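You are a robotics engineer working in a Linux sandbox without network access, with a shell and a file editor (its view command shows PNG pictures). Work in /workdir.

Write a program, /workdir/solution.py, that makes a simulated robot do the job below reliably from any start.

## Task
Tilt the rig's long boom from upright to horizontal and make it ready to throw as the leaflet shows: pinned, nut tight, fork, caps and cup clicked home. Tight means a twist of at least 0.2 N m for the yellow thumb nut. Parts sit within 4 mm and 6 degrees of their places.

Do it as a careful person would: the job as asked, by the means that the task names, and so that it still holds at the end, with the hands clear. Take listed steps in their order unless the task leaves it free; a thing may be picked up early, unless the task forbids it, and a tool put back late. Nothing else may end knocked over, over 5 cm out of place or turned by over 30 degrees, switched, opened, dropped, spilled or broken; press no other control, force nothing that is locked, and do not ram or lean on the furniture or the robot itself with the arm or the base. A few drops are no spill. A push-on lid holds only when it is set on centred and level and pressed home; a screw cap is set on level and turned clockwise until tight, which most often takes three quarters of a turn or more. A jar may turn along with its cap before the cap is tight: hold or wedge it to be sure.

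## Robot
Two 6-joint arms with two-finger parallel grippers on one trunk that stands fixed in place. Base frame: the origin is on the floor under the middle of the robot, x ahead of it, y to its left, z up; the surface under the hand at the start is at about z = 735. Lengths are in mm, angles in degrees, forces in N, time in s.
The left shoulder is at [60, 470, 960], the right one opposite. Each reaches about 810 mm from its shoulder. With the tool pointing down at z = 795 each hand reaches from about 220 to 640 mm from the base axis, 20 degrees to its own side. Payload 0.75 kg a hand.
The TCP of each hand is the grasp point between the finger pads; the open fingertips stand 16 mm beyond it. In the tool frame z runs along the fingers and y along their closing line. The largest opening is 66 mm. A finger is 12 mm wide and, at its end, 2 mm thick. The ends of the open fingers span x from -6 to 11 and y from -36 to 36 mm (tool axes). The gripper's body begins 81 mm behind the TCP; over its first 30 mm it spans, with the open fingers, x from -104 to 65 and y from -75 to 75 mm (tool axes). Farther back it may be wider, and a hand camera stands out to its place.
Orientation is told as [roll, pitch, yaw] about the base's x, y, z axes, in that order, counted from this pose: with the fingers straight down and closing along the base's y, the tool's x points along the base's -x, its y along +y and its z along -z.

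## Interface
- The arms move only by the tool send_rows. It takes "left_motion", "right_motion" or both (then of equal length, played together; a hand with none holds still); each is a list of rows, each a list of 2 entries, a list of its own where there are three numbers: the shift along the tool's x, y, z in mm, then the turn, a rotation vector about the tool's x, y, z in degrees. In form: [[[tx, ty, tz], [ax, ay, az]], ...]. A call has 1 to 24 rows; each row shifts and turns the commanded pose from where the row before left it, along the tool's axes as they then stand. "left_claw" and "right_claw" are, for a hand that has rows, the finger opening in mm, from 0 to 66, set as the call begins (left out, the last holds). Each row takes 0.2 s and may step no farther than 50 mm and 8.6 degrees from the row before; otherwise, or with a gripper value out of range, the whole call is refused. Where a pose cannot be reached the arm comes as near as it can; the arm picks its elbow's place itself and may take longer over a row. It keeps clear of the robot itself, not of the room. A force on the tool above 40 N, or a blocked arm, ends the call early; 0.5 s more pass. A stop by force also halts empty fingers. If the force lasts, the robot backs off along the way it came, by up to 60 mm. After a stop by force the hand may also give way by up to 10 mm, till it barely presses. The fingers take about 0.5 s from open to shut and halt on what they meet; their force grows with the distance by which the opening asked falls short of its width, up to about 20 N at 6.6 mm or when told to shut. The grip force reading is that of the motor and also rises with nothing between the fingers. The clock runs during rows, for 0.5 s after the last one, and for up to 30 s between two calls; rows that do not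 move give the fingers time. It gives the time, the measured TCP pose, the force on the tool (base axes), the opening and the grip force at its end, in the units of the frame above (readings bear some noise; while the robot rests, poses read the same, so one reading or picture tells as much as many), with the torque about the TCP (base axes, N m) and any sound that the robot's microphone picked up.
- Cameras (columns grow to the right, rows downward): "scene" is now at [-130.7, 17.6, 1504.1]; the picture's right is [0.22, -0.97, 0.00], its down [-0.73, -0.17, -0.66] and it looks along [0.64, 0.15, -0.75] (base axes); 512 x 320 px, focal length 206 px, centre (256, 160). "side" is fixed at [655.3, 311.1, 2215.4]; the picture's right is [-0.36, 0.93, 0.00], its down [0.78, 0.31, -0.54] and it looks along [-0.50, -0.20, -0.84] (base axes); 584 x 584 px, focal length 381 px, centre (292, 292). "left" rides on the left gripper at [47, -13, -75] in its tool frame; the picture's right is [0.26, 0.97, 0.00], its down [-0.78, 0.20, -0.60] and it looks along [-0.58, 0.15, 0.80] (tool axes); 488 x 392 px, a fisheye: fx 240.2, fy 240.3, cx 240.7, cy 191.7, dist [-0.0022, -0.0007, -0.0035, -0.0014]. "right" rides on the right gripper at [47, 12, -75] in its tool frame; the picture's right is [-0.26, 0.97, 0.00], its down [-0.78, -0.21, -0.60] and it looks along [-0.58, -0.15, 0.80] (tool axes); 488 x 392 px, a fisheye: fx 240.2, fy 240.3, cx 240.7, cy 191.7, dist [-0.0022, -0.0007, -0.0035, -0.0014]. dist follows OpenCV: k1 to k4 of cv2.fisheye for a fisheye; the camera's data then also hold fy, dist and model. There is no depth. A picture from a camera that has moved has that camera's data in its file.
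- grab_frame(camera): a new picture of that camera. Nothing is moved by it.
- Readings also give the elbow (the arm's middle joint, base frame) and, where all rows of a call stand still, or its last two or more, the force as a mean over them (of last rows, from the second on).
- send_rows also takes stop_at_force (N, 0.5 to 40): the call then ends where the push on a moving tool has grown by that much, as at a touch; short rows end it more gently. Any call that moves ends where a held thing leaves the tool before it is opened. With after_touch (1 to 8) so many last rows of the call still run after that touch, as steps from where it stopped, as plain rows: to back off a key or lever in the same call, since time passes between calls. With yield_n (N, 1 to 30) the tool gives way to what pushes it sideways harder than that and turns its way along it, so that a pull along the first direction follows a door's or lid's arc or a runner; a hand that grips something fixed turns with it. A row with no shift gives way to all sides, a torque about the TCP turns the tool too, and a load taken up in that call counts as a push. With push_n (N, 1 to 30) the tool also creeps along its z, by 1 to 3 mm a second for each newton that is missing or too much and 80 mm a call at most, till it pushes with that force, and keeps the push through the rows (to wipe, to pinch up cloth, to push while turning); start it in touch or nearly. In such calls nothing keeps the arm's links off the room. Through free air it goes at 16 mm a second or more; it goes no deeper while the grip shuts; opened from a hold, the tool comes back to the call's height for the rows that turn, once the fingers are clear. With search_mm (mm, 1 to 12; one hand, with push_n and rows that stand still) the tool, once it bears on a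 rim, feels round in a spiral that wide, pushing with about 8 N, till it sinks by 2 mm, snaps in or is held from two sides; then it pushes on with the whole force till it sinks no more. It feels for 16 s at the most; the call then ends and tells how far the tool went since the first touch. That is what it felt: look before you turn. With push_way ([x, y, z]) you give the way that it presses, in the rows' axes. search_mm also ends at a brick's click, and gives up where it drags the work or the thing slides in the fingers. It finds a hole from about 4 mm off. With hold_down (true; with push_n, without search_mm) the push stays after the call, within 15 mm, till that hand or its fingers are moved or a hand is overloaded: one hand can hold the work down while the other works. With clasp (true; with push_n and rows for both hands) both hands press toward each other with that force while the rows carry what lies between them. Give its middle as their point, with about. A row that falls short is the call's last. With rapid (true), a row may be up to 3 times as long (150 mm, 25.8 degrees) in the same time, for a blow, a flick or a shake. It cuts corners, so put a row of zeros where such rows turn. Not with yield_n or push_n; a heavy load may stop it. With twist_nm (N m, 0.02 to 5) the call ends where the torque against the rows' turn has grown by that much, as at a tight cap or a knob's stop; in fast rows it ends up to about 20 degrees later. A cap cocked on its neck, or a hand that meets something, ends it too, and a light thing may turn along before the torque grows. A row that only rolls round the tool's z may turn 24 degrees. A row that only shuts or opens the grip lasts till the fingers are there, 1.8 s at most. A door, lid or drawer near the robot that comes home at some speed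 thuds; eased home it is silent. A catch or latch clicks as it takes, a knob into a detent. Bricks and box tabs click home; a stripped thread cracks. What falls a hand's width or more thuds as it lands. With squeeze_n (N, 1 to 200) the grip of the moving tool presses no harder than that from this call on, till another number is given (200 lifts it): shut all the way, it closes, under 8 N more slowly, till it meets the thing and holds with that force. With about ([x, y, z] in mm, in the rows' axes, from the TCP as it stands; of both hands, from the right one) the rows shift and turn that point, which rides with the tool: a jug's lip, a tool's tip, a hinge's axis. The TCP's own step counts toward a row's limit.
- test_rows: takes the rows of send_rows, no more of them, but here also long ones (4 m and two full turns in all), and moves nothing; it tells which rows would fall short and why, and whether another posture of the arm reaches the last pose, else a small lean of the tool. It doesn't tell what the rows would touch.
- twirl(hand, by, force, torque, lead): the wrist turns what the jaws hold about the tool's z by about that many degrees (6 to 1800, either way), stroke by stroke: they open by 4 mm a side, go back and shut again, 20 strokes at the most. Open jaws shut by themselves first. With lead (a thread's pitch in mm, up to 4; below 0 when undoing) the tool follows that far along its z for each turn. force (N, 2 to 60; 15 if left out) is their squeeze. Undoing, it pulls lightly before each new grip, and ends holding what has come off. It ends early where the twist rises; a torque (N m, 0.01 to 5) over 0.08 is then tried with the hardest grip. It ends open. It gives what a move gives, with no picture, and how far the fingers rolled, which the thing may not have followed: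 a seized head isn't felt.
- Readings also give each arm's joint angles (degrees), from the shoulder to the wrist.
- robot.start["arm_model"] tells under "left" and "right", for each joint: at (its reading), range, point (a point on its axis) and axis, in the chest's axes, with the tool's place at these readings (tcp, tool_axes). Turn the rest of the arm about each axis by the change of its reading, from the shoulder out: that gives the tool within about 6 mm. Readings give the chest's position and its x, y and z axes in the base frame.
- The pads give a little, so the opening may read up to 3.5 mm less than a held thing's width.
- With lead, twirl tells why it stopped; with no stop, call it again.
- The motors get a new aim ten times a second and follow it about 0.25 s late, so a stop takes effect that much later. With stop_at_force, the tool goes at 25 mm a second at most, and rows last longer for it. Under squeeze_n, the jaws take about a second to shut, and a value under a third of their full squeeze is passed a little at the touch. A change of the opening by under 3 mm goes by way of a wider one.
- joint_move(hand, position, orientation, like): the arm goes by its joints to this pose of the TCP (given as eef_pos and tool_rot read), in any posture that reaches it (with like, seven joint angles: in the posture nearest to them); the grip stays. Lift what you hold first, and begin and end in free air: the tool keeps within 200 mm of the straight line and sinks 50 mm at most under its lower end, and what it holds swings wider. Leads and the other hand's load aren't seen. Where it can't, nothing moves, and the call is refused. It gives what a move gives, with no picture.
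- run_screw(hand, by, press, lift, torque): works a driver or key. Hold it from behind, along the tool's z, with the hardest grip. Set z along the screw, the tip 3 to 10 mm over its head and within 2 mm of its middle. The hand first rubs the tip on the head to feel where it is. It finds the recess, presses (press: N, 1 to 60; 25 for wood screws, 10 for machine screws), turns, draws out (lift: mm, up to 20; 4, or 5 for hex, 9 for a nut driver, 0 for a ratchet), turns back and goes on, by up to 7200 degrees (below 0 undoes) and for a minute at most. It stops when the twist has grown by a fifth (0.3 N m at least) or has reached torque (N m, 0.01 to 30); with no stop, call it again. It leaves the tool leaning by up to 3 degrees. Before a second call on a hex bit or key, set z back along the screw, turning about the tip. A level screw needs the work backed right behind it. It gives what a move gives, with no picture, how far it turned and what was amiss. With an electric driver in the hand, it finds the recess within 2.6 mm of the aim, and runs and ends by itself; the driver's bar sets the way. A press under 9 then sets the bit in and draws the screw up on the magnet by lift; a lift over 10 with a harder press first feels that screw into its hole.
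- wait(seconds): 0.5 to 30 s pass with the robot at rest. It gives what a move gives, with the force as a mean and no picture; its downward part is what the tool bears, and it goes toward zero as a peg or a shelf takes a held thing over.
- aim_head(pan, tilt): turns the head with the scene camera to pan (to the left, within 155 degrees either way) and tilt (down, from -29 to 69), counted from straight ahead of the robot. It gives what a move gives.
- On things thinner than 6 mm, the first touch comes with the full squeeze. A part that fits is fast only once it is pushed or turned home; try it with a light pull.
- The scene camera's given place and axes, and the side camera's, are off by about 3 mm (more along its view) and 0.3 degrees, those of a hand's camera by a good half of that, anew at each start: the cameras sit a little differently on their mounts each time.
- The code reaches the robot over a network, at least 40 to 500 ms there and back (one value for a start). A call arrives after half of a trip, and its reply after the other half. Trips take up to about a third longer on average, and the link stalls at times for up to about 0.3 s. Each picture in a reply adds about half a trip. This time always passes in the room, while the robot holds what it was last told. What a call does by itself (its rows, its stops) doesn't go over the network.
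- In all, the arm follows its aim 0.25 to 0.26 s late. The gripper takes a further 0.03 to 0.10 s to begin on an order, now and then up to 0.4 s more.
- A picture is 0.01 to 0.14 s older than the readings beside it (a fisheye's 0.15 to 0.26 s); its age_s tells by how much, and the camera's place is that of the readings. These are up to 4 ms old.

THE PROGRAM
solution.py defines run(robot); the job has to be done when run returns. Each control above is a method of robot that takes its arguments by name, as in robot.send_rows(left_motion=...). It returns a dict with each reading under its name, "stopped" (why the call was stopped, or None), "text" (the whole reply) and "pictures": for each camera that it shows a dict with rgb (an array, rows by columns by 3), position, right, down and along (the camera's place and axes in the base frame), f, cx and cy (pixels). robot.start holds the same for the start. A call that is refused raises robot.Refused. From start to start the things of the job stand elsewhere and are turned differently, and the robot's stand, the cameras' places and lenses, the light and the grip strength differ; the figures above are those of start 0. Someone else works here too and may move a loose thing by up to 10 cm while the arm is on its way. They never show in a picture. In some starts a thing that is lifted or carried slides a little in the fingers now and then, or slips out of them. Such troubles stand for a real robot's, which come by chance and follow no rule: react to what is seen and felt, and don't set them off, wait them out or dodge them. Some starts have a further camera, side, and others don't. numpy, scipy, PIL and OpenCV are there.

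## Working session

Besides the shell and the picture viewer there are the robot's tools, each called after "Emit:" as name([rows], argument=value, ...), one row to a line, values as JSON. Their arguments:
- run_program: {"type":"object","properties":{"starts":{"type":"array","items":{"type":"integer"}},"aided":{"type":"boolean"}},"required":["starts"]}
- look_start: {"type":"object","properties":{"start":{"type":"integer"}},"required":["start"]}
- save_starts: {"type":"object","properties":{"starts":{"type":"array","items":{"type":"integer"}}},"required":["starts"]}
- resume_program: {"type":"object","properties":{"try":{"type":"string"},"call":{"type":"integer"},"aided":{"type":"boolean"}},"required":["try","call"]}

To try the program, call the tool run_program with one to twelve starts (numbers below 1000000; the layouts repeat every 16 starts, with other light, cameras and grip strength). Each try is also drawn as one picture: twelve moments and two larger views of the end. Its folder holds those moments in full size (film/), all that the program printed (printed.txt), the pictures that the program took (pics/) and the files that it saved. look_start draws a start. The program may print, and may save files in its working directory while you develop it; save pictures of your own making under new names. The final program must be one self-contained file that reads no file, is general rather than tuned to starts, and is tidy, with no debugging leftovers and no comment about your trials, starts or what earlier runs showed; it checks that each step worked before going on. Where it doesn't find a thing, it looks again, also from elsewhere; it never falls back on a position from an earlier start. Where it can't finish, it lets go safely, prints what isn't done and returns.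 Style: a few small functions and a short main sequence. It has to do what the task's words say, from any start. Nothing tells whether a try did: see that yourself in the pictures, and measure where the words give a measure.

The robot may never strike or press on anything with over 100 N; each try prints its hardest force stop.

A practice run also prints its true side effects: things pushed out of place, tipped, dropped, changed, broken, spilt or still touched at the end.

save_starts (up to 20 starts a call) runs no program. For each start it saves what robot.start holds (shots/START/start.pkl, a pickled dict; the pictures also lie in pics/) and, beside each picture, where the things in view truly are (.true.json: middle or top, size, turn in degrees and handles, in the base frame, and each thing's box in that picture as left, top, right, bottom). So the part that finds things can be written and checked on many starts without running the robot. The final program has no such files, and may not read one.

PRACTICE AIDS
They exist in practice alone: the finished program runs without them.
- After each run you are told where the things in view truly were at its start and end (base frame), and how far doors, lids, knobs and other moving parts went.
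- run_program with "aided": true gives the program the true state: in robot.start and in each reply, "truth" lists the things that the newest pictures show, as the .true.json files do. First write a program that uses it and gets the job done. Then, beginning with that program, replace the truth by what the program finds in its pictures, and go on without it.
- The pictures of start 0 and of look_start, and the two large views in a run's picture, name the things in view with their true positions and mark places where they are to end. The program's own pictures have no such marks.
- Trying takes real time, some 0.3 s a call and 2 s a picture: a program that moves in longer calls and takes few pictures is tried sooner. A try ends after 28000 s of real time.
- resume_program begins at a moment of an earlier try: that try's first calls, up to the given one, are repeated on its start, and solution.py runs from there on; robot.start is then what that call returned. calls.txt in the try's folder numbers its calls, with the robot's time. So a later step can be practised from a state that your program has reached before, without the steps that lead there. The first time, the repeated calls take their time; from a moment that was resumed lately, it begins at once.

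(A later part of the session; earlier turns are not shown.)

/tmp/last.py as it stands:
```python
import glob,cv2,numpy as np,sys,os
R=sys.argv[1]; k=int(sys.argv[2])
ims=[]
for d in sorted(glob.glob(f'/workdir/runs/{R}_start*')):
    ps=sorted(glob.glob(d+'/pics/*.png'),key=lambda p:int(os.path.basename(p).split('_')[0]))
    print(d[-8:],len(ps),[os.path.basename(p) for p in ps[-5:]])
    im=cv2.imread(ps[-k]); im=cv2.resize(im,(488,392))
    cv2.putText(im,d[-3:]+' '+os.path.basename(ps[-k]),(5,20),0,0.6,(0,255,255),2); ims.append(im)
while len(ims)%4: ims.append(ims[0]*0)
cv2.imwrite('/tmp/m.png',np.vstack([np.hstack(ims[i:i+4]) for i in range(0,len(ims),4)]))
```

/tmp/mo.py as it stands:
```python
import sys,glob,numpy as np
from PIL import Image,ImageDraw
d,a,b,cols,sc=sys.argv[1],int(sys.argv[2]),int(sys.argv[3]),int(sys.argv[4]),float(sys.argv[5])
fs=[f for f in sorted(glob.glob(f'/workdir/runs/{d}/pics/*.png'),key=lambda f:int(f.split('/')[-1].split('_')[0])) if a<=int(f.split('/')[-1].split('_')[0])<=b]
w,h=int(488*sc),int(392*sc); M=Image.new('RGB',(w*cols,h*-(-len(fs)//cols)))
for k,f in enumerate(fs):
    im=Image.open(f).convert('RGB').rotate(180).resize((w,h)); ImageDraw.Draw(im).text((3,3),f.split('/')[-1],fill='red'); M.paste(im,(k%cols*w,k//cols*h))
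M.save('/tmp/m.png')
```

Emit:
run_program(starts=[141,143,144,148,149,150,151,153,154,156,158,162])

```text
start 141: the program ran to its end; ended at 1312 s after 808 calls; force stops 0; side effects: none; picture: runs/037_start141/film.png
truly, at the start (base frame, mm): trigger pin middle [344.0, -179.0, 744.0], turned -92.0 degrees; boom extension middle [256.0, -227.0, 744.0], turned 78.0 degrees; throwing ball middle [437.0, -81.0, 769.0], turned -86.0 degrees; counterweight disc middle [412.0, 228.0, 741.0], turned -47.0 degrees; counterweight disc middle [259.0, 46.0, 741.0], turned 86.0 degrees; counterweight disc middle [324.0, 136.0, 741.0], turned -134.0 degrees; fork post middle [441.0, -317.0, 790.0], turned 100.0 degrees; locking cap middle [388.0, 159.0, 742.0], turned -73.0 degrees; locking cap middle [524.0, -174.0, 742.0], turned -66.0 degrees; ball cup middle [444.0, -403.0, 747.0], turned 99.0 degrees; yellow thumb nut middle [497.0, 165.0, 742.0], turned -17.0 degrees; rig boom middle [459.0, 49.0, 875.0], turned to 55.0 degrees (shut -8.0, open 58.0)
truly, at the end (base frame, mm): trigger pin middle [452.0, -25.0, 846.0], turned -89.0 degrees; boom extension middle [458.0, -141.0, 854.0], turned -91.0 degrees; throwing ball middle [457.0, -207.0, 897.0], turned 137.0 degrees; counterweight disc middle [459.0, 141.0, 861.0], turned -59.0 degrees; counterweight disc middle [460.0, 140.0, 873.0], turned 113.0 degrees; counterweight disc middle [459.0, 140.0, 849.0], turned -126.0 degrees; fork post middle [459.0, -25.0, 801.0], turned 91.0 degrees; locking cap middle [459.0, -109.0, 861.0], turned -51.0 degrees; ball cup middle [458.0, -208.0, 868.0], turned -2.0 degrees; yellow thumb nut middle [459.0, 141.0, 886.0], turned -42.0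 degrees; headlamp middle [332.0, 579.0, 750.0], turned -80.0 degrees; red lead middle [303.0, -580.0, 738.0]; drive motor middle [401.0, 511.0, 752.0], turned -84.0 degrees; red plug middle [405.0, -528.0, 742.0], turned -90.0 degrees; receiver block middle [328.0, 645.0, 746.0], turned -86.0 degrees; red plug middle [405.0, -632.0, 742.0], turned -90.0 degrees
truly, parts that move: rig boom turns from -8 (shut) to 58 (open) degrees: 55 at the start, -0.2 to 55 on the way, 1 at the end
Mishap: the pin has moved.
Mishap: the pin has moved.
Mishap: no free way for the right arm.
The boom is ready to throw.

start 143: the program ran to its end; ended at 1626 s after 837 calls; force stops 0; side effects: none; picture: runs/037_start143/film.png
truly, at the start (base frame, mm): trigger pin middle [547.0, -65.0, 744.0], turned -15.0 degrees; boom extension middle [340.0, -163.0, 744.0], turned -97.0 degrees; throwing ball middle [442.0, 92.0, 761.0], turned -165.0 degrees; counterweight disc middle [439.0, 337.0, 741.0], turned 141.0 degrees; counterweight disc middle [431.0, -5.0, 741.0], turned 172.0 degrees; counterweight disc middle [416.0, 192.0, 741.0], turned 179.0 degrees; fork post middle [549.0, -322.0, 790.0], turned -90.0 degrees; locking cap middle [278.0, 112.0, 742.0], turned -115.0 degrees; locking cap middle [364.0, 92.0, 742.0], turned -72.0 degrees; ball cup middle [466.0, -125.0, 747.0], turned -113.0 degrees; yellow thumb nut middle [340.0, 172.0, 742.0], turned 51.0 degrees; rig boom middle [509.0, 149.0, 875.0], turned to 55.0 degrees (shut -8.0, open 58.0); red plug middle [455.0, -428.0, 742.0], turned -90.0 degrees; red lead middle [353.0, -480.0, 738.0]
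truly, at the end (base frame, mm): trigger pin middle [501.0, 75.0, 846.0], turned -89.0 degrees; boom extension middle [509.0, -41.0, 854.0], turned -90.0 degrees; throwing ball middle [508.0, -107.0, 896.0], turned -122.0 degrees; counterweight disc middle [509.0, 241.0, 849.0], turned -174.0 degrees; counterweight disc middle [509.0, 241.0, 873.0], turned 77.0 degrees; counterweight disc middle [509.0, 241.0, 861.0], turned 51.0 degrees; fork post middle [509.0, 75.0, 801.0], turned -90.0 degrees; ball cup middle [508.0, -107.0, 867.0], turned -101.0 degrees; yellow thumb nut middle [509.0, 241.0, 886.0], turned 27.0 degrees; red lead middle [353.0, -480.0, 738.0]; red plug middle [455.0, -532.0, 742.0], turned -90.0 degrees; drive motor middle [451.0, 612.0, 752.0], turned -84.0 degrees; red plug middle [455.0, -428.0, 742.0], turned -90.0 degrees; headlamp middle [382.0, 679.0, 750.0], turned -80.0 degrees; blue plug middle [457.0, -598.0, 742.0], turned -90.0 degrees; receiver block middle [378.0, 745.0, 746.0], turned -86.0 degrees
truly, parts that move: rig boom turns from -8 (shut) to 58 (open) degrees: 55 at the start, -0.2 to 55 on the way, 1 at the end
Mishap: the pin has moved.
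Mishap: the left arm stopped: stopped in row 9 (left hand): the held thing left the tool; the commanded pose is now the measured one.
The boom is ready to throw.

start 144: the program ran to its end; ended at 1353 s after 860 calls; force stops 0; side effects: none; picture: runs/037_start144/film.png
truly, at the start (base frame, mm): trigger pin middle [543.0, -321.0, 744.0], turned -45.0 degrees; boom extension middle [346.0, -175.0, 744.0], turned 34.0 degrees; throwing ball middle [413.0, -18.0, 761.0], turned -84.0 degrees; counterweight disc middle [484.0, -135.0, 741.0], turned 76.0 degrees; counterweight disc middle [477.0, 223.0, 741.0], turned 48.0 degrees; counterweight disc middle [336.0, 130.0, 741.0], turned -116.0 degrees; fork post middle [542.0, -173.0, 790.0], turned 99.0 degrees; locking cap middle [406.0, 251.0, 742.0], turned -78.0 degrees; locking cap middle [383.0, 203.0, 742.0], turned -135.0 degrees; ball cup middle [317.0, -13.0, 747.0], turned -176.0 degrees; yellow thumb nut middle [434.0, 134.0, 742.0], turned 129.0 degrees; rig boom middle [509.0, 49.0, 875.0], turned to 55.0 degrees (shut -8.0, open 58.0)
truly, at the end (base frame, mm): trigger pin middle [502.0, -25.0, 846.0], turned -89.0 degrees; boom extension middle [508.0, -141.0, 854.0], turned -91.0 degrees; throwing ball middle [508.0, -207.0, 897.0], turned -68.0 degrees; counterweight disc middle [509.0, 141.0, 873.0], turned -11.0 degrees; counterweight disc middle [509.0, 141.0, 861.0], turned 77.0 degrees; counterweight disc middle [509.0, 140.0, 849.0], turned -31.0 degrees; fork post middle [509.0, -25.0, 801.0], turned 91.0 degrees; ball cup middle [507.0, -207.0, 868.0], turned 131.0 degrees; yellow thumb nut middle [509.0, 141.0, 886.0], turned 0.0 degrees; headlamp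 middle [382.0, 579.0, 750.0], turned -80.0 degrees; red lead middle [353.0, -580.0, 738.0]; drive motor middle [451.0, 512.0, 752.0], turned -84.0 degrees; receiver block middle [378.0, 645.0, 746.0], turned -86.0 degrees; red plug middle [455.0, -528.0, 742.0], turned -90.0 degrees; red plug middle [455.0, -632.0, 742.0], turned -90.0 degrees; blue plug middle [457.0, -698.0, 742.0], turned -90.0 degrees
truly, parts that move: rig boom turns from -8 (shut) to 58 (open) degrees: 55 at the start, -0.2 to 55 on the way, 1 at the end
The boom is ready to throw.

start 148: the program ran to its end; ended at 1194 s after 766 calls; force stops 0; side effects: none; picture: runs/037_start148/film.png
truly, at the start (base frame, mm): trigger pin middle [409.0, -181.0, 744.0], turned -161.0 degrees; boom extension middle [298.0, -64.0, 744.0], turned 69.0 degrees; throwing ball middle [463.0, -412.0, 761.0], turned 90.0 degrees; counterweight disc middle [253.0, 82.0, 741.0], turned 77.0 degrees; counterweight disc middle [404.0, 321.0, 741.0], turned 114.0 degrees; counterweight disc middle [282.0, 302.0, 741.0], turned 59.0 degrees; fork post middle [534.0, -122.0, 790.0], turned -121.0 degrees; locking cap middle [266.0, 173.0, 742.0], turned -64.0 degrees; locking cap middle [402.0, -25.0, 742.0], turned -158.0 degrees; ball cup middle [339.0, 96.0, 747.0], turned 114.0 degrees; yellow thumb nut middle [366.0, 164.0, 742.0], turned -179.0 degrees; rig boom middle [459.0, 99.0, 875.0], turned to 55.0 degrees (shut -8.0, open 58.0); boom leaflet middle [710.0, -55.0, 868.0], turned -77.0 degrees
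truly, at the end (base frame, mm): trigger pin middle [453.0, 25.0, 846.0], turned -90.0 degrees; boom extension middle [459.0, -91.0, 854.0], turned -90.0 degrees; throwing ball middle [459.0, -157.0, 896.0], turned -165.0 degrees; counterweight disc middle [459.0, 190.0, 873.0], turned 178.0 degrees; counterweight disc middle [459.0, 191.0, 849.0], turned 158.0 degrees; counterweight disc middle [458.0, 191.0, 861.0], turned 120.0 degrees; fork post middle [459.0, 25.0, 801.0], turned -90.0 degrees; locking cap middle [459.0, -59.0, 861.0], turned 8.0 degrees; locking cap middle [459.0, -23.0, 861.0], turned 124.0 degrees; ball cup middle [459.0, -157.0, 868.0], turned 177.0 degrees; yellow thumb nut middle [459.0, 191.0, 886.0], turned -31.0 degrees; red lead middle [303.0, -530.0, 738.0]; drive motor middle [401.0, 561.0, 752.0], turned -84.0 degrees; headlamp middle [332.0, 629.0, 750.0], turned -80.0 degrees; red plug middle [405.0, -478.0, 742.0], turned -90.0 degrees; red plug middle [405.0, -582.0, 742.0], turned -90.0 degrees
truly, parts that move: rig boom turns from -8 (shut) to 58 (open) degrees: 55 at the start, -0.2 to 55 on the way, 1 at the end
The boom is ready to throw.

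start 149: the program ran to its end; ended at 1540 s after 820 calls; force stops 0; side effects: none; picture: runs/037_start149/film.png
truly, at the start (base frame, mm): trigger pin middle [485.0, 131.0, 744.0], turned -164.0 degrees; boom extension middle [357.0, -134.0, 744.0], turned -85.0 degrees; throwing ball middle [514.0, -102.0, 761.0], turned -137.0 degrees; counterweight disc middle [435.0, 328.0, 741.0], turned 118.0 degrees; counterweight disc middle [379.0, 199.0, 741.0], turned 14.0 degrees; counterweight disc middle [449.0, 418.0, 741.0], turned 117.0 degrees; fork post middle [458.0, -173.0, 798.0], turned -172.0 degrees; locking cap middle [490.0, 27.0, 742.0], turned 24.0 degrees; ball cup middle [436.0, 17.0, 747.0], turned 102.0 degrees; yellow thumb nut middle [533.0, 272.0, 742.0], turned -40.0 degrees; rig boom middle [559.0, 149.0, 875.0], turned to 55.0 degrees (shut -8.0, open 58.0)
truly, at the end (base frame, mm): trigger pin middle [551.0, 75.0, 846.0], turned -90.0 degrees; boom extension middle [558.0, -41.0, 854.0], turned -91.0 degrees; throwing ball middle [556.0, -107.0, 896.0], turned -120.0 degrees; counterweight disc middle [558.0, 241.0, 861.0], turned -128.0 degrees; counterweight disc middle [559.0, 240.0, 849.0], turned 120.0 degrees; counterweight disc middle [559.0, 241.0, 873.0], turned -145.0 degrees; fork post middle [559.0, 75.0, 801.0], turned -90.0 degrees; ball cup middle [557.0, -108.0, 868.0], turned 148.0 degrees; yellow thumb nut middle [559.0, 241.0, 886.0], turned 53.0 degrees; red lead middle [403.0, -480.0, 738.0]; headlamp middle [432.0, 679.0, 750.0], turned -80.0 degrees; red plug middle [505.0, -532.0, 742.0], turned -90.0 degrees; drive motor middle [501.0, 611.0, 752.0], turned -84.0 degrees;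 red plug middle [505.0, -428.0, 742.0], turned -90.0 degrees; blue plug middle [507.0, -598.0, 742.0], turned -90.0 degrees; receiver block middle [428.0, 745.0, 746.0], turned -86.0 degrees
truly, parts that move: rig boom turns from -8 (shut) to 58 (open) degrees: 55 at the start, -0.3 to 55 on the way, 1 at the end
Mishap: the left arm stopped: stopped in row 14 (left hand): the held thing left the tool; the commanded pose is now the measured one.
The boom is ready to throw.

start 150: the program ran to its end; ended at 1462 s after 924 calls; force stops 0; side effects: none; picture: runs/037_start150/film.png
truly, at the start (base frame, mm): trigger pin middle [458.0, -155.0, 744.0], turned 173.0 degrees; boom extension middle [316.0, -178.0, 744.0], turned -69.0 degrees; throwing ball middle [542.0, -76.0, 769.0], turned 110.0 degrees; counterweight disc middle [326.0, -23.0, 741.0], turned -3.0 degrees; counterweight disc middle [420.0, 152.0, 741.0], turned -25.0 degrees; counterweight disc middle [358.0, 311.0, 741.0], turned 112.0 degrees; fork post middle [412.0, 6.0, 790.0], turned 45.0 degrees; locking cap middle [323.0, -290.0, 742.0], turned 66.0 degrees; locking cap middle [593.0, 296.0, 742.0], turned -178.0 degrees; ball cup middle [306.0, 62.0, 747.0], turned 153.0 degrees; yellow thumb nut middle [400.0, 225.0, 742.0], turned -59.0 degrees; rig boom middle [509.0, 49.0, 875.0], turned to 55.0 degrees (shut -8.0, open 58.0); drive motor middle [451.0, 511.0, 752.0], turned -84.0 degrees; green cargo ball middle [563.0, 478.0, 769.0], turned 90.0 degrees; rack post middle [633.0, 491.0, 833.0], turned -90.0 degrees; boom leaflet middle [725.0, 29.0, 868.0], turned -80.0 degrees
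truly, at the end (base frame, mm): trigger pin middle [502.0, -25.0, 846.0], turned -89.0 degrees; boom extension middle [508.0, -141.0, 854.0], turned -91.0 degrees; throwing ball middle [506.0, -207.0, 896.0], turned -69.0 degrees; counterweight disc middle [509.0, 141.0, 849.0], turned 46.0 degrees; counterweight disc middle [509.0, 141.0, 873.0], turned -146.0 degrees; counterweight disc middle [509.0, 141.0, 861.0], turned -169.0 degrees; fork post middle [509.0, -25.0, 801.0], turned 91.0 degrees; ball cup middle [507.0, -207.0, 868.0], turned 101.0 degrees; yellow thumb nut middle [509.0, 141.0, 886.0], turned -28.0 degrees; headlamp middle [382.0, 579.0, 750.0], turned -80.0 degrees; red lead middle [353.0, -580.0, 738.0]; drive motor middle [451.0, 511.0, 752.0], turned -84.0 degrees; receiver block middle [378.0, 645.0, 746.0], turned -86.0 degrees; red plug middle [455.0, -528.0, 742.0], turned -90.0 degrees; red plug middle [455.0, -632.0, 742.0], turned -90.0 degrees; green cargo ball middle [563.0, 478.0, 769.0], turned 90.0 degrees
truly, parts that move: rig boom turns from -8 (shut) to 58 (open) degrees: 55 at the start, -0.2 to 55 on the way, 1 at the end
Mishap: the cap is not to be seen.
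The boom is ready to throw.

start 151: the program ran to its end; ended at 1236 s after 802 calls; force stops 0; side effects: none; picture: runs/037_start151/film.png
truly, at the start (base frame, mm): trigger pin middle [448.0, -56.0, 744.0], turned -130.0 degrees; boom extension middle [316.0, -229.0, 744.0], turned -115.0 degrees; throwing ball middle [561.0, -186.0, 761.0], turned -49.0 degrees; counterweight disc middle [303.0, 254.0, 741.0], turned -173.0 degrees; counterweight disc middle [341.0, -36.0, 741.0], turned -153.0 degrees; counterweight disc middle [367.0, 361.0, 741.0], turned 59.0 degrees; fork post middle [542.0, -118.0, 790.0], turned 61.0 degrees; locking cap middle [439.0, 231.0, 742.0], turned 62.0 degrees; locking cap middle [278.0, 63.0, 742.0], turned 97.0 degrees; ball cup middle [556.0, -354.0, 747.0], turned 173.0 degrees; yellow thumb nut middle [417.0, 172.0, 742.0], turned 167.0 degrees; rig boom middle [509.0, 99.0, 875.0], turned to 55.0 degrees (shut -8.0, open 58.0)
truly, at the end (base frame, mm): trigger pin middle [502.0, 25.0, 846.0], turned -91.0 degrees; boom extension middle [508.0, -91.0, 854.0], turned -91.0 degrees; throwing ball middle [507.0, -158.0, 897.0], turned -80.0 degrees; counterweight disc middle [509.0, 191.0, 861.0], turned -101.0 degrees; counterweight disc middle [510.0, 190.0, 849.0], turned -147.0 degrees; counterweight disc middle [509.0, 191.0, 873.0], turned 126.0 degrees; fork post middle [509.0, 25.0, 801.0], turned 89.0 degrees; ball cup middle [507.0, -158.0, 868.0], turned -76.0 degrees; yellow thumb nut middle [509.0, 191.0, 886.0], turned 12.0 degrees; red lead middle [353.0, -530.0, 738.0]; headlamp middle [382.0, 629.0, 750.0], turned -80.0 degrees; drive motor middle [451.0, 561.0, 752.0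], turned -84.0 degrees; red plug middle [455.0, -478.0, 742.0], turned -90.0 degrees; red plug middle [455.0, -582.0, 742.0], turned -90.0 degrees; receiver block middle [378.0, 695.0, 746.0], turned -86.0 degrees; blue plug middle [457.0, -648.0, 742.0], turned -90.0 degrees
truly, parts that move: rig boom turns from -8 (shut) to 58 (open) degrees: 55 at the start, -0.3 to 55 on the way, 1 at the end
The boom is ready to throw.

start 153: the program ran to its end; ended at 1316 s after 808 calls; force stops 0; side effects: none; picture: runs/037_start153/film.png
truly, at the start (base frame, mm): trigger pin middle [474.0, -96.0, 744.0], turned -19.0 degrees; boom extension middle [321.0, -158.0, 744.0], turned -88.0 degrees; throwing ball middle [477.0, -294.0, 761.0], turned 163.0 degrees; counterweight disc middle [364.0, -30.0, 741.0], turned -79.0 degrees; counterweight disc middle [565.0, 348.0, 741.0], turned -72.0 degrees; counterweight disc middle [367.0, 199.0, 741.0], turned -73.0 degrees; fork post middle [506.0, -359.0, 790.0], turned 101.0 degrees; locking cap middle [458.0, 158.0, 742.0], turned 31.0 degrees; locking cap middle [429.0, -75.0, 742.0], turned -146.0 degrees; ball cup middle [369.0, 124.0, 747.0], turned 15.0 degrees; yellow thumb nut middle [281.0, 319.0, 742.0], turned -165.0 degrees; rig boom middle [509.0, 149.0, 875.0], turned to 55.0 degrees (shut -8.0, open 58.0); red plug middle [455.0, -428.0, 742.0], turned -90.0 degrees; boom leaflet middle [718.0, -55.0, 868.0], turned -72.0 degrees; red lead middle [353.0, -480.0, 738.0]
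truly, at the end (base frame, mm): trigger pin middle [501.0, 75.0, 846.0], turned -89.0 degrees; boom extension middle [508.0, -41.0, 854.0], turned -91.0 degrees; throwing ball middle [507.0, -107.0, 896.0], turned -17.0 degrees; counterweight disc middle [508.0, 241.0, 861.0], turned -128.0 degrees; counterweight disc middle [509.0, 241.0, 873.0], turned -23.0 degrees; counterweight disc middle [509.0, 241.0, 849.0], turned -80.0 degrees; fork post middle [509.0, 75.0, 801.0], turned -88.0 degrees; ball cup middle [507.0, -108.0, 868.0], turned -16.0 degrees; yellow thumb nut middle [509.0, 241.0, 886.0], turned -150.0 degrees; red lead middle [353.0, -480.0, 738.0]; red plug middle [455.0, -532.0, 742.0], turned -90.0 degrees; drive motor middle [451.0, 612.0, 752.0], turned -84.0 degrees; headlamp middle [382.0, 679.0, 750.0], turned -80.0 degrees; red plug middle [455.0, -428.0, 742.0], turned -90.0 degrees; blue plug middle [457.0, -598.0, 742.0], turned -90.0 degrees; receiver block middle [378.0, 745.0, 746.0], turned -86.0 degrees
truly, parts that move: rig boom turns from -8 (shut) to 58 (open) degrees: 55 at the start, -0.2 to 55 on the way, 1 at the end
The boom is ready to throw.

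start 154: the program ran to its end; ended at 1461 s after 926 calls; force stops 0; side effects: none; picture: runs/037_start154/film.png
truly, at the start (base frame, mm): trigger pin middle [375.0, 228.0, 744.0], turned 12.0 degrees; boom extension middle [354.0, -9.0, 744.0], turned 95.0 degrees; throwing ball middle [532.0, -91.0, 761.0], turned -166.0 degrees; counterweight disc middle [466.0, 225.0, 741.0], turned -112.0 degrees; counterweight disc middle [466.0, 376.0, 741.0], turned -40.0 degrees; counterweight disc middle [492.0, 135.0, 741.0], turned 95.0 degrees; fork post middle [349.0, -259.0, 744.0], turned -59.0 degrees; locking cap middle [607.0, -32.0, 742.0], turned -78.0 degrees; ball cup middle [431.0, -37.0, 747.0], turned 39.0 degrees; yellow thumb nut middle [537.0, 335.0, 742.0], turned -175.0 degrees; rig boom middle [559.0, 149.0, 875.0], turned to 55.0 degrees (shut -8.0, open 58.0); drive motor middle [501.0, 611.0, 752.0], turned -84.0 degrees; green cargo ball middle [613.0, 578.0, 769.0], turned 90.0 degrees; rack post middle [683.0, 591.0, 833.0], turned -90.0 degrees; headlamp middle [432.0, 679.0, 750.0], turned -80.0 degrees; rack post middle [683.0, 637.0, 833.0], turned -90.0 degrees
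truly, at the end (base frame, mm): trigger pin middle [552.0, 75.0, 846.0], turned -92.0 degrees; boom extension middle [558.0, -41.0, 854.0], turned -91.0 degrees; throwing ball middle [559.0, -108.0, 897.0], turned 69.0 degrees; counterweight disc middle [558.0, 241.0, 861.0], turned 150.0 degrees; counterweight disc middle [559.0, 240.0, 849.0], turned 47.0 degrees; counterweight disc middle [560.0, 241.0, 873.0], turned -30.0 degrees; fork post middle [559.0, 75.0, 801.0], turned -92.0 degrees; ball cup middle [558.0, -108.0, 868.0], turned 137.0 degrees; yellow thumb nut middle [559.0, 241.0, 886.0], turned -152.0 degrees; red lead middle [403.0, -480.0, 738.0]; headlamp middle [432.0, 679.0, 750.0], turned -80.0 degrees; drive motor middle [501.0, 611.0, 752.0], turned -84.0 degrees; red plug middle [505.0, -532.0, 742.0], turned -90.0 degrees; red plug middle [505.0, -428.0, 742.0], turned -90.0 degrees; blue plug middle [507.0, -598.0, 742.0], turned -90.0 degrees; receiver block middle [428.0, 745.0, 746.0], turned -86.0 degrees
truly, parts that move: rig boom turns from -8 (shut) to 58 (open) degrees: 55 at the start, -0.2 to 55 on the way, 1 at the end
Mishap: the cap was hemmed in.
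The boom is ready to throw.

start 156: the program ran to its end; ended at 1323 s after 848 calls; force stops 0; side effects: none; picture: runs/037_start156/film.png
truly, at the start (base frame, mm): trigger pin middle [444.0, -22.0, 744.0], turned -5.0 degrees; boom extension middle [368.0, -137.0, 744.0], turned -117.0 degrees; throwing ball middle [611.0, -384.0, 761.0], turned -104.0 degrees; counterweight disc middle [335.0, 61.0, 741.0], turned 157.0 degrees; counterweight disc middle [318.0, 241.0, 741.0], turned -38.0 degrees; counterweight disc middle [403.0, 190.0, 741.0], turned 166.0 degrees; fork post middle [528.0, -287.0, 790.0], turned 28.0 degrees; locking cap middle [453.0, 115.0, 742.0], turned 163.0 degrees; locking cap middle [432.0, 51.0, 742.0], turned 143.0 degrees; ball cup middle [539.0, -206.0, 747.0], turned -103.0 degrees; yellow thumb nut middle [480.0, 256.0, 742.0], turned -169.0 degrees; rig boom middle [509.0, 49.0, 875.0], turned to 55.0 degrees (shut -8.0, open 58.0); red plug middle [455.0, -528.0, 742.0], turned -90.0 degrees; boom leaflet middle [735.0, 44.0, 868.0], turned -74.0 degrees
truly, at the end (base frame, mm): trigger pin middle [501.0, -25.0, 846.0], turned -89.0 degrees; boom extension middle [508.0, -141.0, 854.0], turned -91.0 degrees; throwing ball middle [507.0, -207.0, 896.0], turned -104.0 degrees; counterweight disc middle [509.0, 140.0, 849.0], turned -151.0 degrees; counterweight disc middle [509.0, 140.0, 873.0], turned 35.0 degrees; counterweight disc middle [509.0, 140.0, 861.0], turned -171.0 degrees; fork post middle [509.0, -25.0, 801.0], turned 91.0 degrees; ball cup middle [507.0, -207.0, 868.0], turned -164.0 degrees; yellow thumb nut middle [509.0, 141.0, 886.0], turned 177.0 degrees; headlamp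 middle [382.0, 579.0, 750.0], turned -80.0 degrees; red lead middle [353.0, -580.0, 738.0]; drive motor middle [451.0, 511.0, 752.0], turned -84.0 degrees; receiver block middle [378.0, 645.0, 746.0], turned -86.0 degrees; red plug middle [455.0, -528.0, 742.0], turned -90.0 degrees; red plug middle [455.0, -632.0, 742.0], turned -90.0 degrees; green cargo ball middle [563.0, 478.0, 769.0], turned 90.0 degrees
truly, parts that move: rig boom turns from -8 (shut) to 58 (open) degrees: 55 at the start, -0.2 to 55 on the way, 1 at the end
The boom is ready to throw.

start 158: the program ran to its end; ended at 1537 s after 962 calls; force stops 0; side effects: none; picture: runs/037_start158/film.png
truly, at the start (base frame, mm): trigger pin middle [522.0, -180.0, 744.0], turned -30.0 degrees; boom extension middle [417.0, -336.0, 744.0], turned -25.0 degrees; throwing ball middle [512.0, 36.0, 769.0], turned -77.0 degrees; counterweight disc middle [610.0, -25.0, 741.0], turned -42.0 degrees; counterweight disc middle [379.0, 21.0, 741.0], turned 99.0 degrees; counterweight disc middle [359.0, 135.0, 741.0], turned 157.0 degrees; fork post middle [290.0, -73.0, 790.0], turned 57.0 degrees; locking cap middle [340.0, 195.0, 742.0], turned -29.0 degrees; ball cup middle [592.0, -159.0, 747.0], turned -73.0 degrees; yellow thumb nut middle [402.0, 321.0, 742.0], turned -171.0 degrees; rig boom middle [509.0, 149.0, 875.0], turned to 55.0 degrees (shut -8.0, open 58.0); red plug middle [455.0, -428.0, 742.0], turned -90.0 degrees
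truly, at the end (base frame, mm): trigger pin middle [502.0, 75.0, 846.0], turned -92.0 degrees; boom extension middle [508.0, -41.0, 854.0], turned -91.0 degrees; throwing ball middle [509.0, -108.0, 897.0], turned -117.0 degrees; counterweight disc middle [510.0, 241.0, 873.0], turned -121.0 degrees; counterweight disc middle [508.0, 241.0, 861.0], turned 142.0 degrees; counterweight disc middle [509.0, 241.0, 849.0], turned 164.0 degrees; fork post middle [509.0, 75.0, 801.0], turned -91.0 degrees; ball cup middle [508.0, -108.0, 868.0], turned -97.0 degrees; yellow thumb nut middle [509.0, 241.0, 886.0], turned 159.0 degrees; red lead middle [353.0, -480.0, 738.0]; red plug middle [455.0, -532.0, 742.0], turned -90.0 degrees; drive motor middle [451.0, 611.0, 752.0], turned -84.0 degrees; red plug middle [455.0, -428.0, 742.0], turned -90.0 degrees; headlamp middle [382.0, 679.0, 750.0], turned -80.0 degrees; blue plug middle [457.0, -598.0, 742.0], turned -90.0 degrees; receiver block middle [378.0, 745.0, 746.0], turned -86.0 degrees
truly, parts that move: rig boom turns from -8 (shut) to 58 (open) degrees: 55 at the start, -0.2 to 55 on the way, 1 at the end
Mishap: the pin has moved.
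Mishap: the extension has moved.
The boom is ready to throw.

start 162: the program ran to its end; ended at 1692 s after 916 calls; force stops 0; side effects: none; picture: runs/037_start162/film.png
truly, at the start (base frame, mm): trigger pin middle [395.0, -105.0, 744.0], turned 163.0 degrees; boom extension middle [410.0, -382.0, 744.0], turned -52.0 degrees; throwing ball middle [353.0, -181.0, 761.0], turned 94.0 degrees; counterweight disc middle [459.0, 294.0, 741.0], turned -3.0 degrees; counterweight disc middle [603.0, 317.0, 741.0], turned -108.0 degrees; counterweight disc middle [465.0, 173.0, 741.0], turned -71.0 degrees; fork post middle [518.0, -79.0, 790.0], turned -67.0 degrees; locking cap middle [570.0, -252.0, 742.0], turned 46.0 degrees; ball cup middle [485.0, 59.0, 747.0], turned -137.0 degrees; yellow thumb nut middle [356.0, 102.0, 742.0], turned 49.0 degrees; rig boom middle [559.0, 99.0, 875.0], turned to 55.0 degrees (shut -8.0, open 58.0)
truly, at the end (base frame, mm): trigger pin middle [552.0, 25.0, 846.0], turned -90.0 degrees; boom extension middle [559.0, -92.0, 854.0], turned -90.0 degrees; throwing ball middle [559.0, -157.0, 896.0], turned -86.0 degrees; counterweight disc middle [558.0, 190.0, 849.0], turned 97.0 degrees; counterweight disc middle [558.0, 190.0, 861.0], turned -98.0 degrees; counterweight disc middle [559.0, 191.0, 873.0], turned -147.0 degrees; fork post middle [559.0, 25.0, 801.0], turned 90.0 degrees; ball cup middle [559.0, -158.0, 868.0], turned -56.0 degrees; yellow thumb nut middle [559.0, 191.0, 886.0], turned 65.0 degrees; red lead middle [403.0, -530.0, 738.0]; headlamp middle [432.0, 629.0, 750.0], turned -80.0 degrees; drive motor middle [501.0, 561.0, 752.0], turned -84.0 degrees; red plug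 middle [505.0, -478.0, 742.0], turned -90.0 degrees; receiver block middle [428.0, 695.0, 746.0], turned -86.0 degrees; red plug middle [505.0, -582.0, 742.0], turned -90.0 degrees; blue plug middle [507.0, -648.0, 742.0], turned -90.0 degrees
truly, parts that move: rig boom turns from -8 (shut) to 58 (open) degrees: 55 at the start, -0.2 to 58 on the way, 1 at the end
The boom is ready to throw.
```

```bash
cd /workdir/runs; python /tmp/last.py 037 1 > /dev/null; cp /tmp/m.png /tmp/m1.png; cmp /workdir/solution.py 037_start141/solution.py && echo same file
for s in 143 149; do ls 037_start$s/pics/*_left.png | xargs -n1 basename | sort -n | cut -d_ -f1 | tr '\n' ' '; echo; done; ls 037_start162/pics/*.png | xargs -n1 basename | sort -n | head -50 | tr '\n' ' '
sed "s#pics/\*.png#pics/*_left.png#" /tmp/mo.py > /tmp/mol.py
python /tmp/mol.py 037_start143 420 730 9 0.42; cp /tmp/m.png /tmp/m2.png; python /tmp/mol.py 037_start149 420 730 9 0.42; cp /tmp/m.png /tmp/m3.png; python /tmp/mo.py 037_start162 10 260 9 0.42; cp /tmp/m.png /tmp/m4.png
```

```text
same file
000 013 018 063 068 073 078 084 089 140 143 165 214 217 229 233 261 265 269 279 284 309 313 317 327 333 348 417 420 464 467 478 482 514 519 522 540 545 548 561 565 590 597 601 614 618 635 640 643 653 657 673 678 697 717 737 756 777 799 818 835 
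000 014 019 040 046 051 056 103 106 120 125 151 155 176 183 186 199 204 235 286 289 306 311 334 338 342 354 361 381 411 414 459 462 475 479 483 503 509 512 527 531 534 545 549 571 575 578 590 594 612 616 620 633 637 655 661 682 702 722 743 763 783 802 821 
000_left.png 000_right.png 000_scene.png 000_side.png 007_scene.png 012_left.png 017_left.png 026_right.png 032_right.png 037_right.png 042_right.png 047_right.png 055_left.png 060_left.png 065_left.png 073_right.png 077_right.png 089_right.png 106_right.png 115_left.png 118_left.png 133_left.png 138_left.png 142_left.png 149_left.png 171_left.png 175_left.png 196_left.png 202_right.png 206_right.png 218_right.png 228_right.png 238_left.png 243_left.png 254_left.png 259_left.png 281_left.png 288_right.png 292_right.png 307_right.png 319_right.png 323_right.png 328_right.png 344_right.png 348_right.png 371_right.png 376_right.png 381_right.png 395_right.png 399_right.png 
```

View /tmp/m1.png

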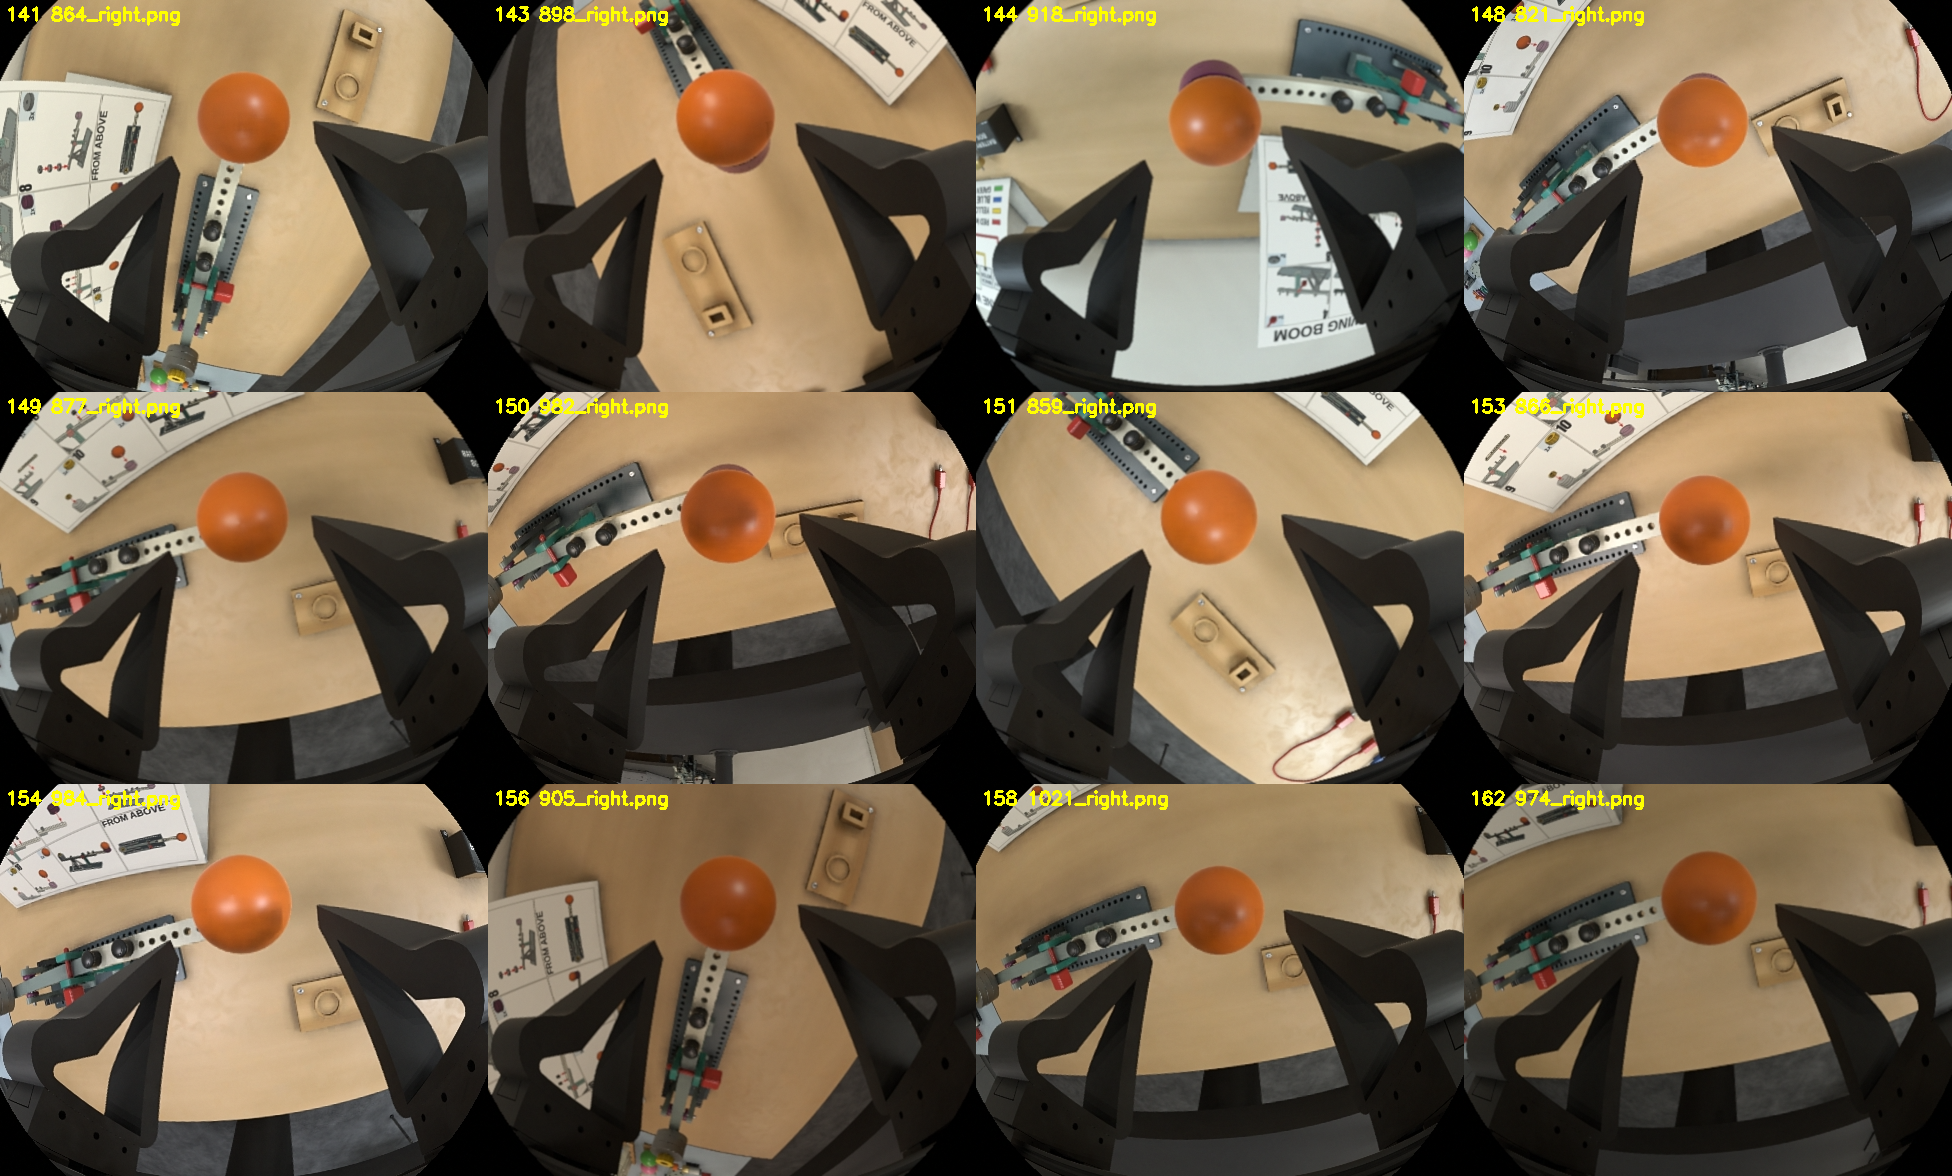

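View /tmp/m2.png

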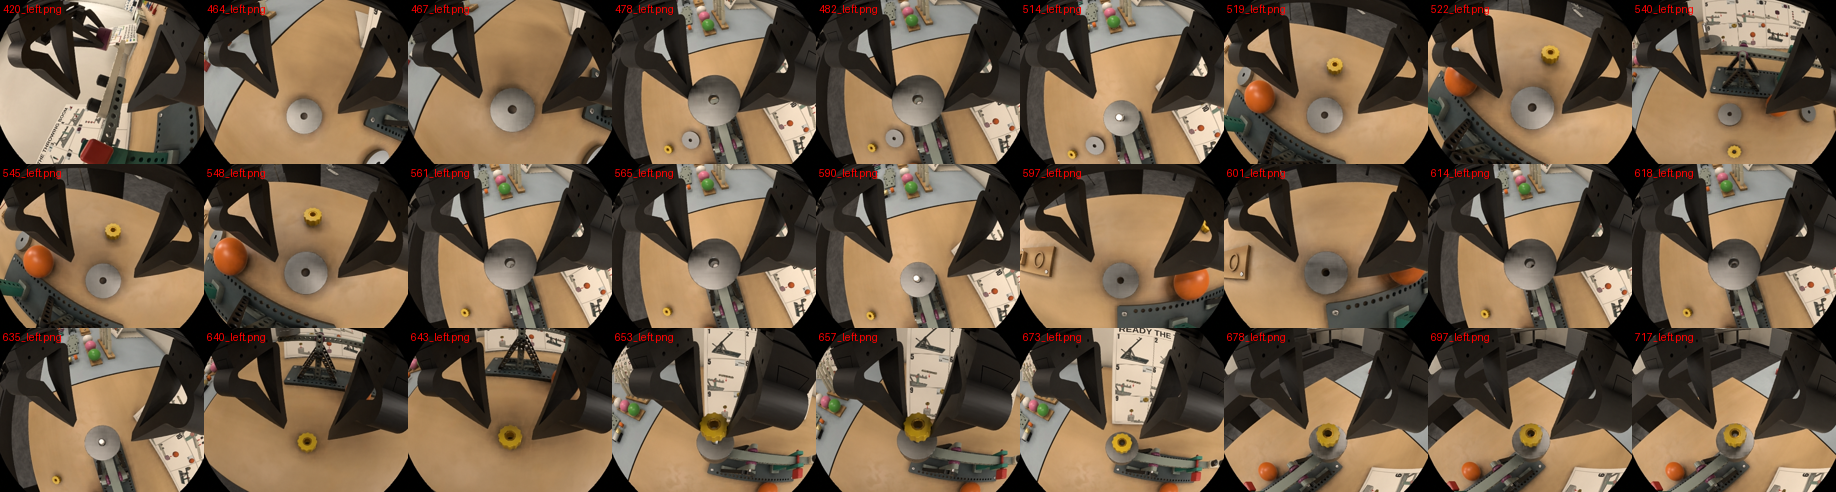

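View /tmp/m3.png

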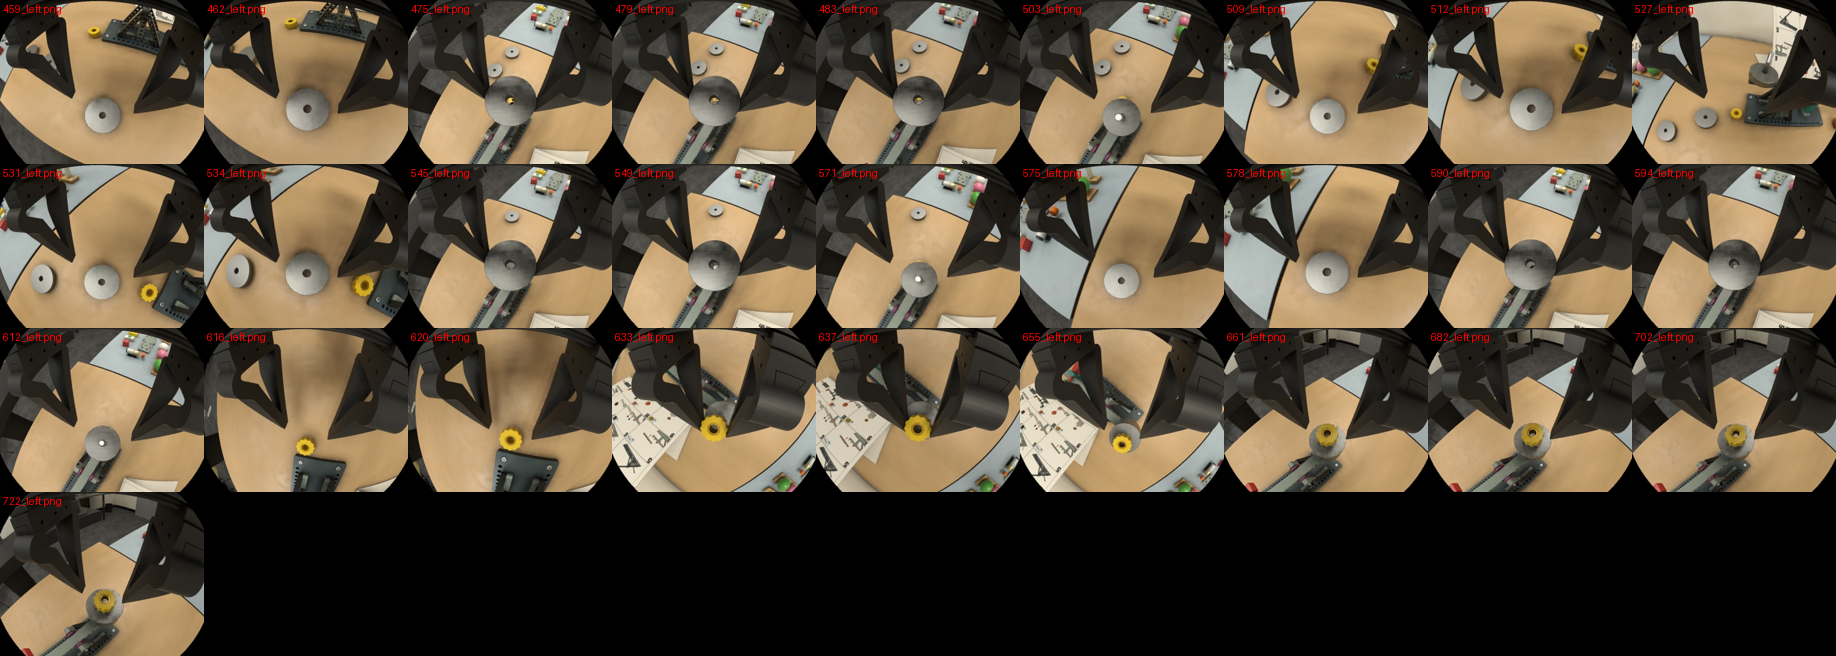

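View /tmp/m4.png

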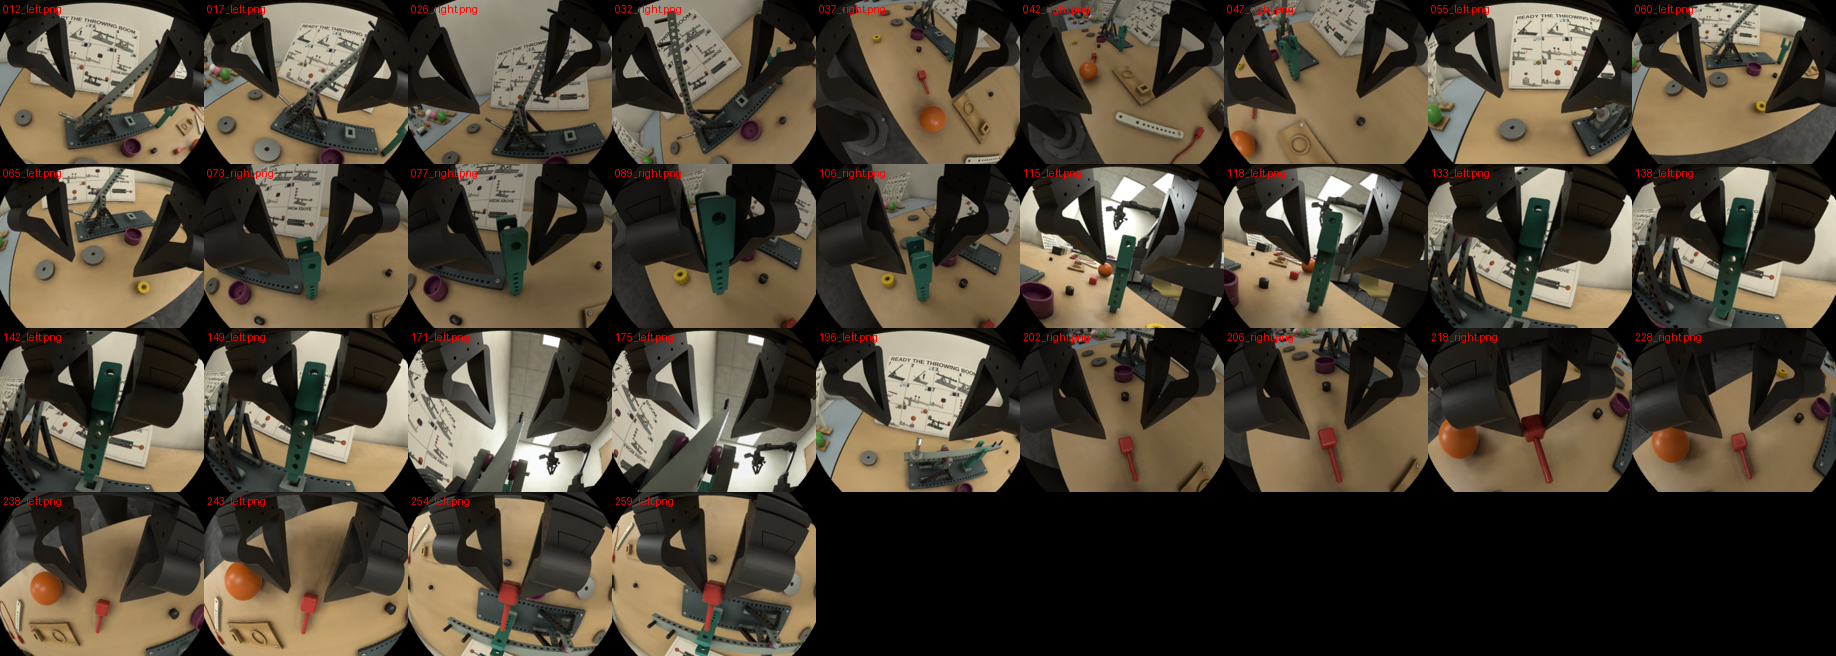

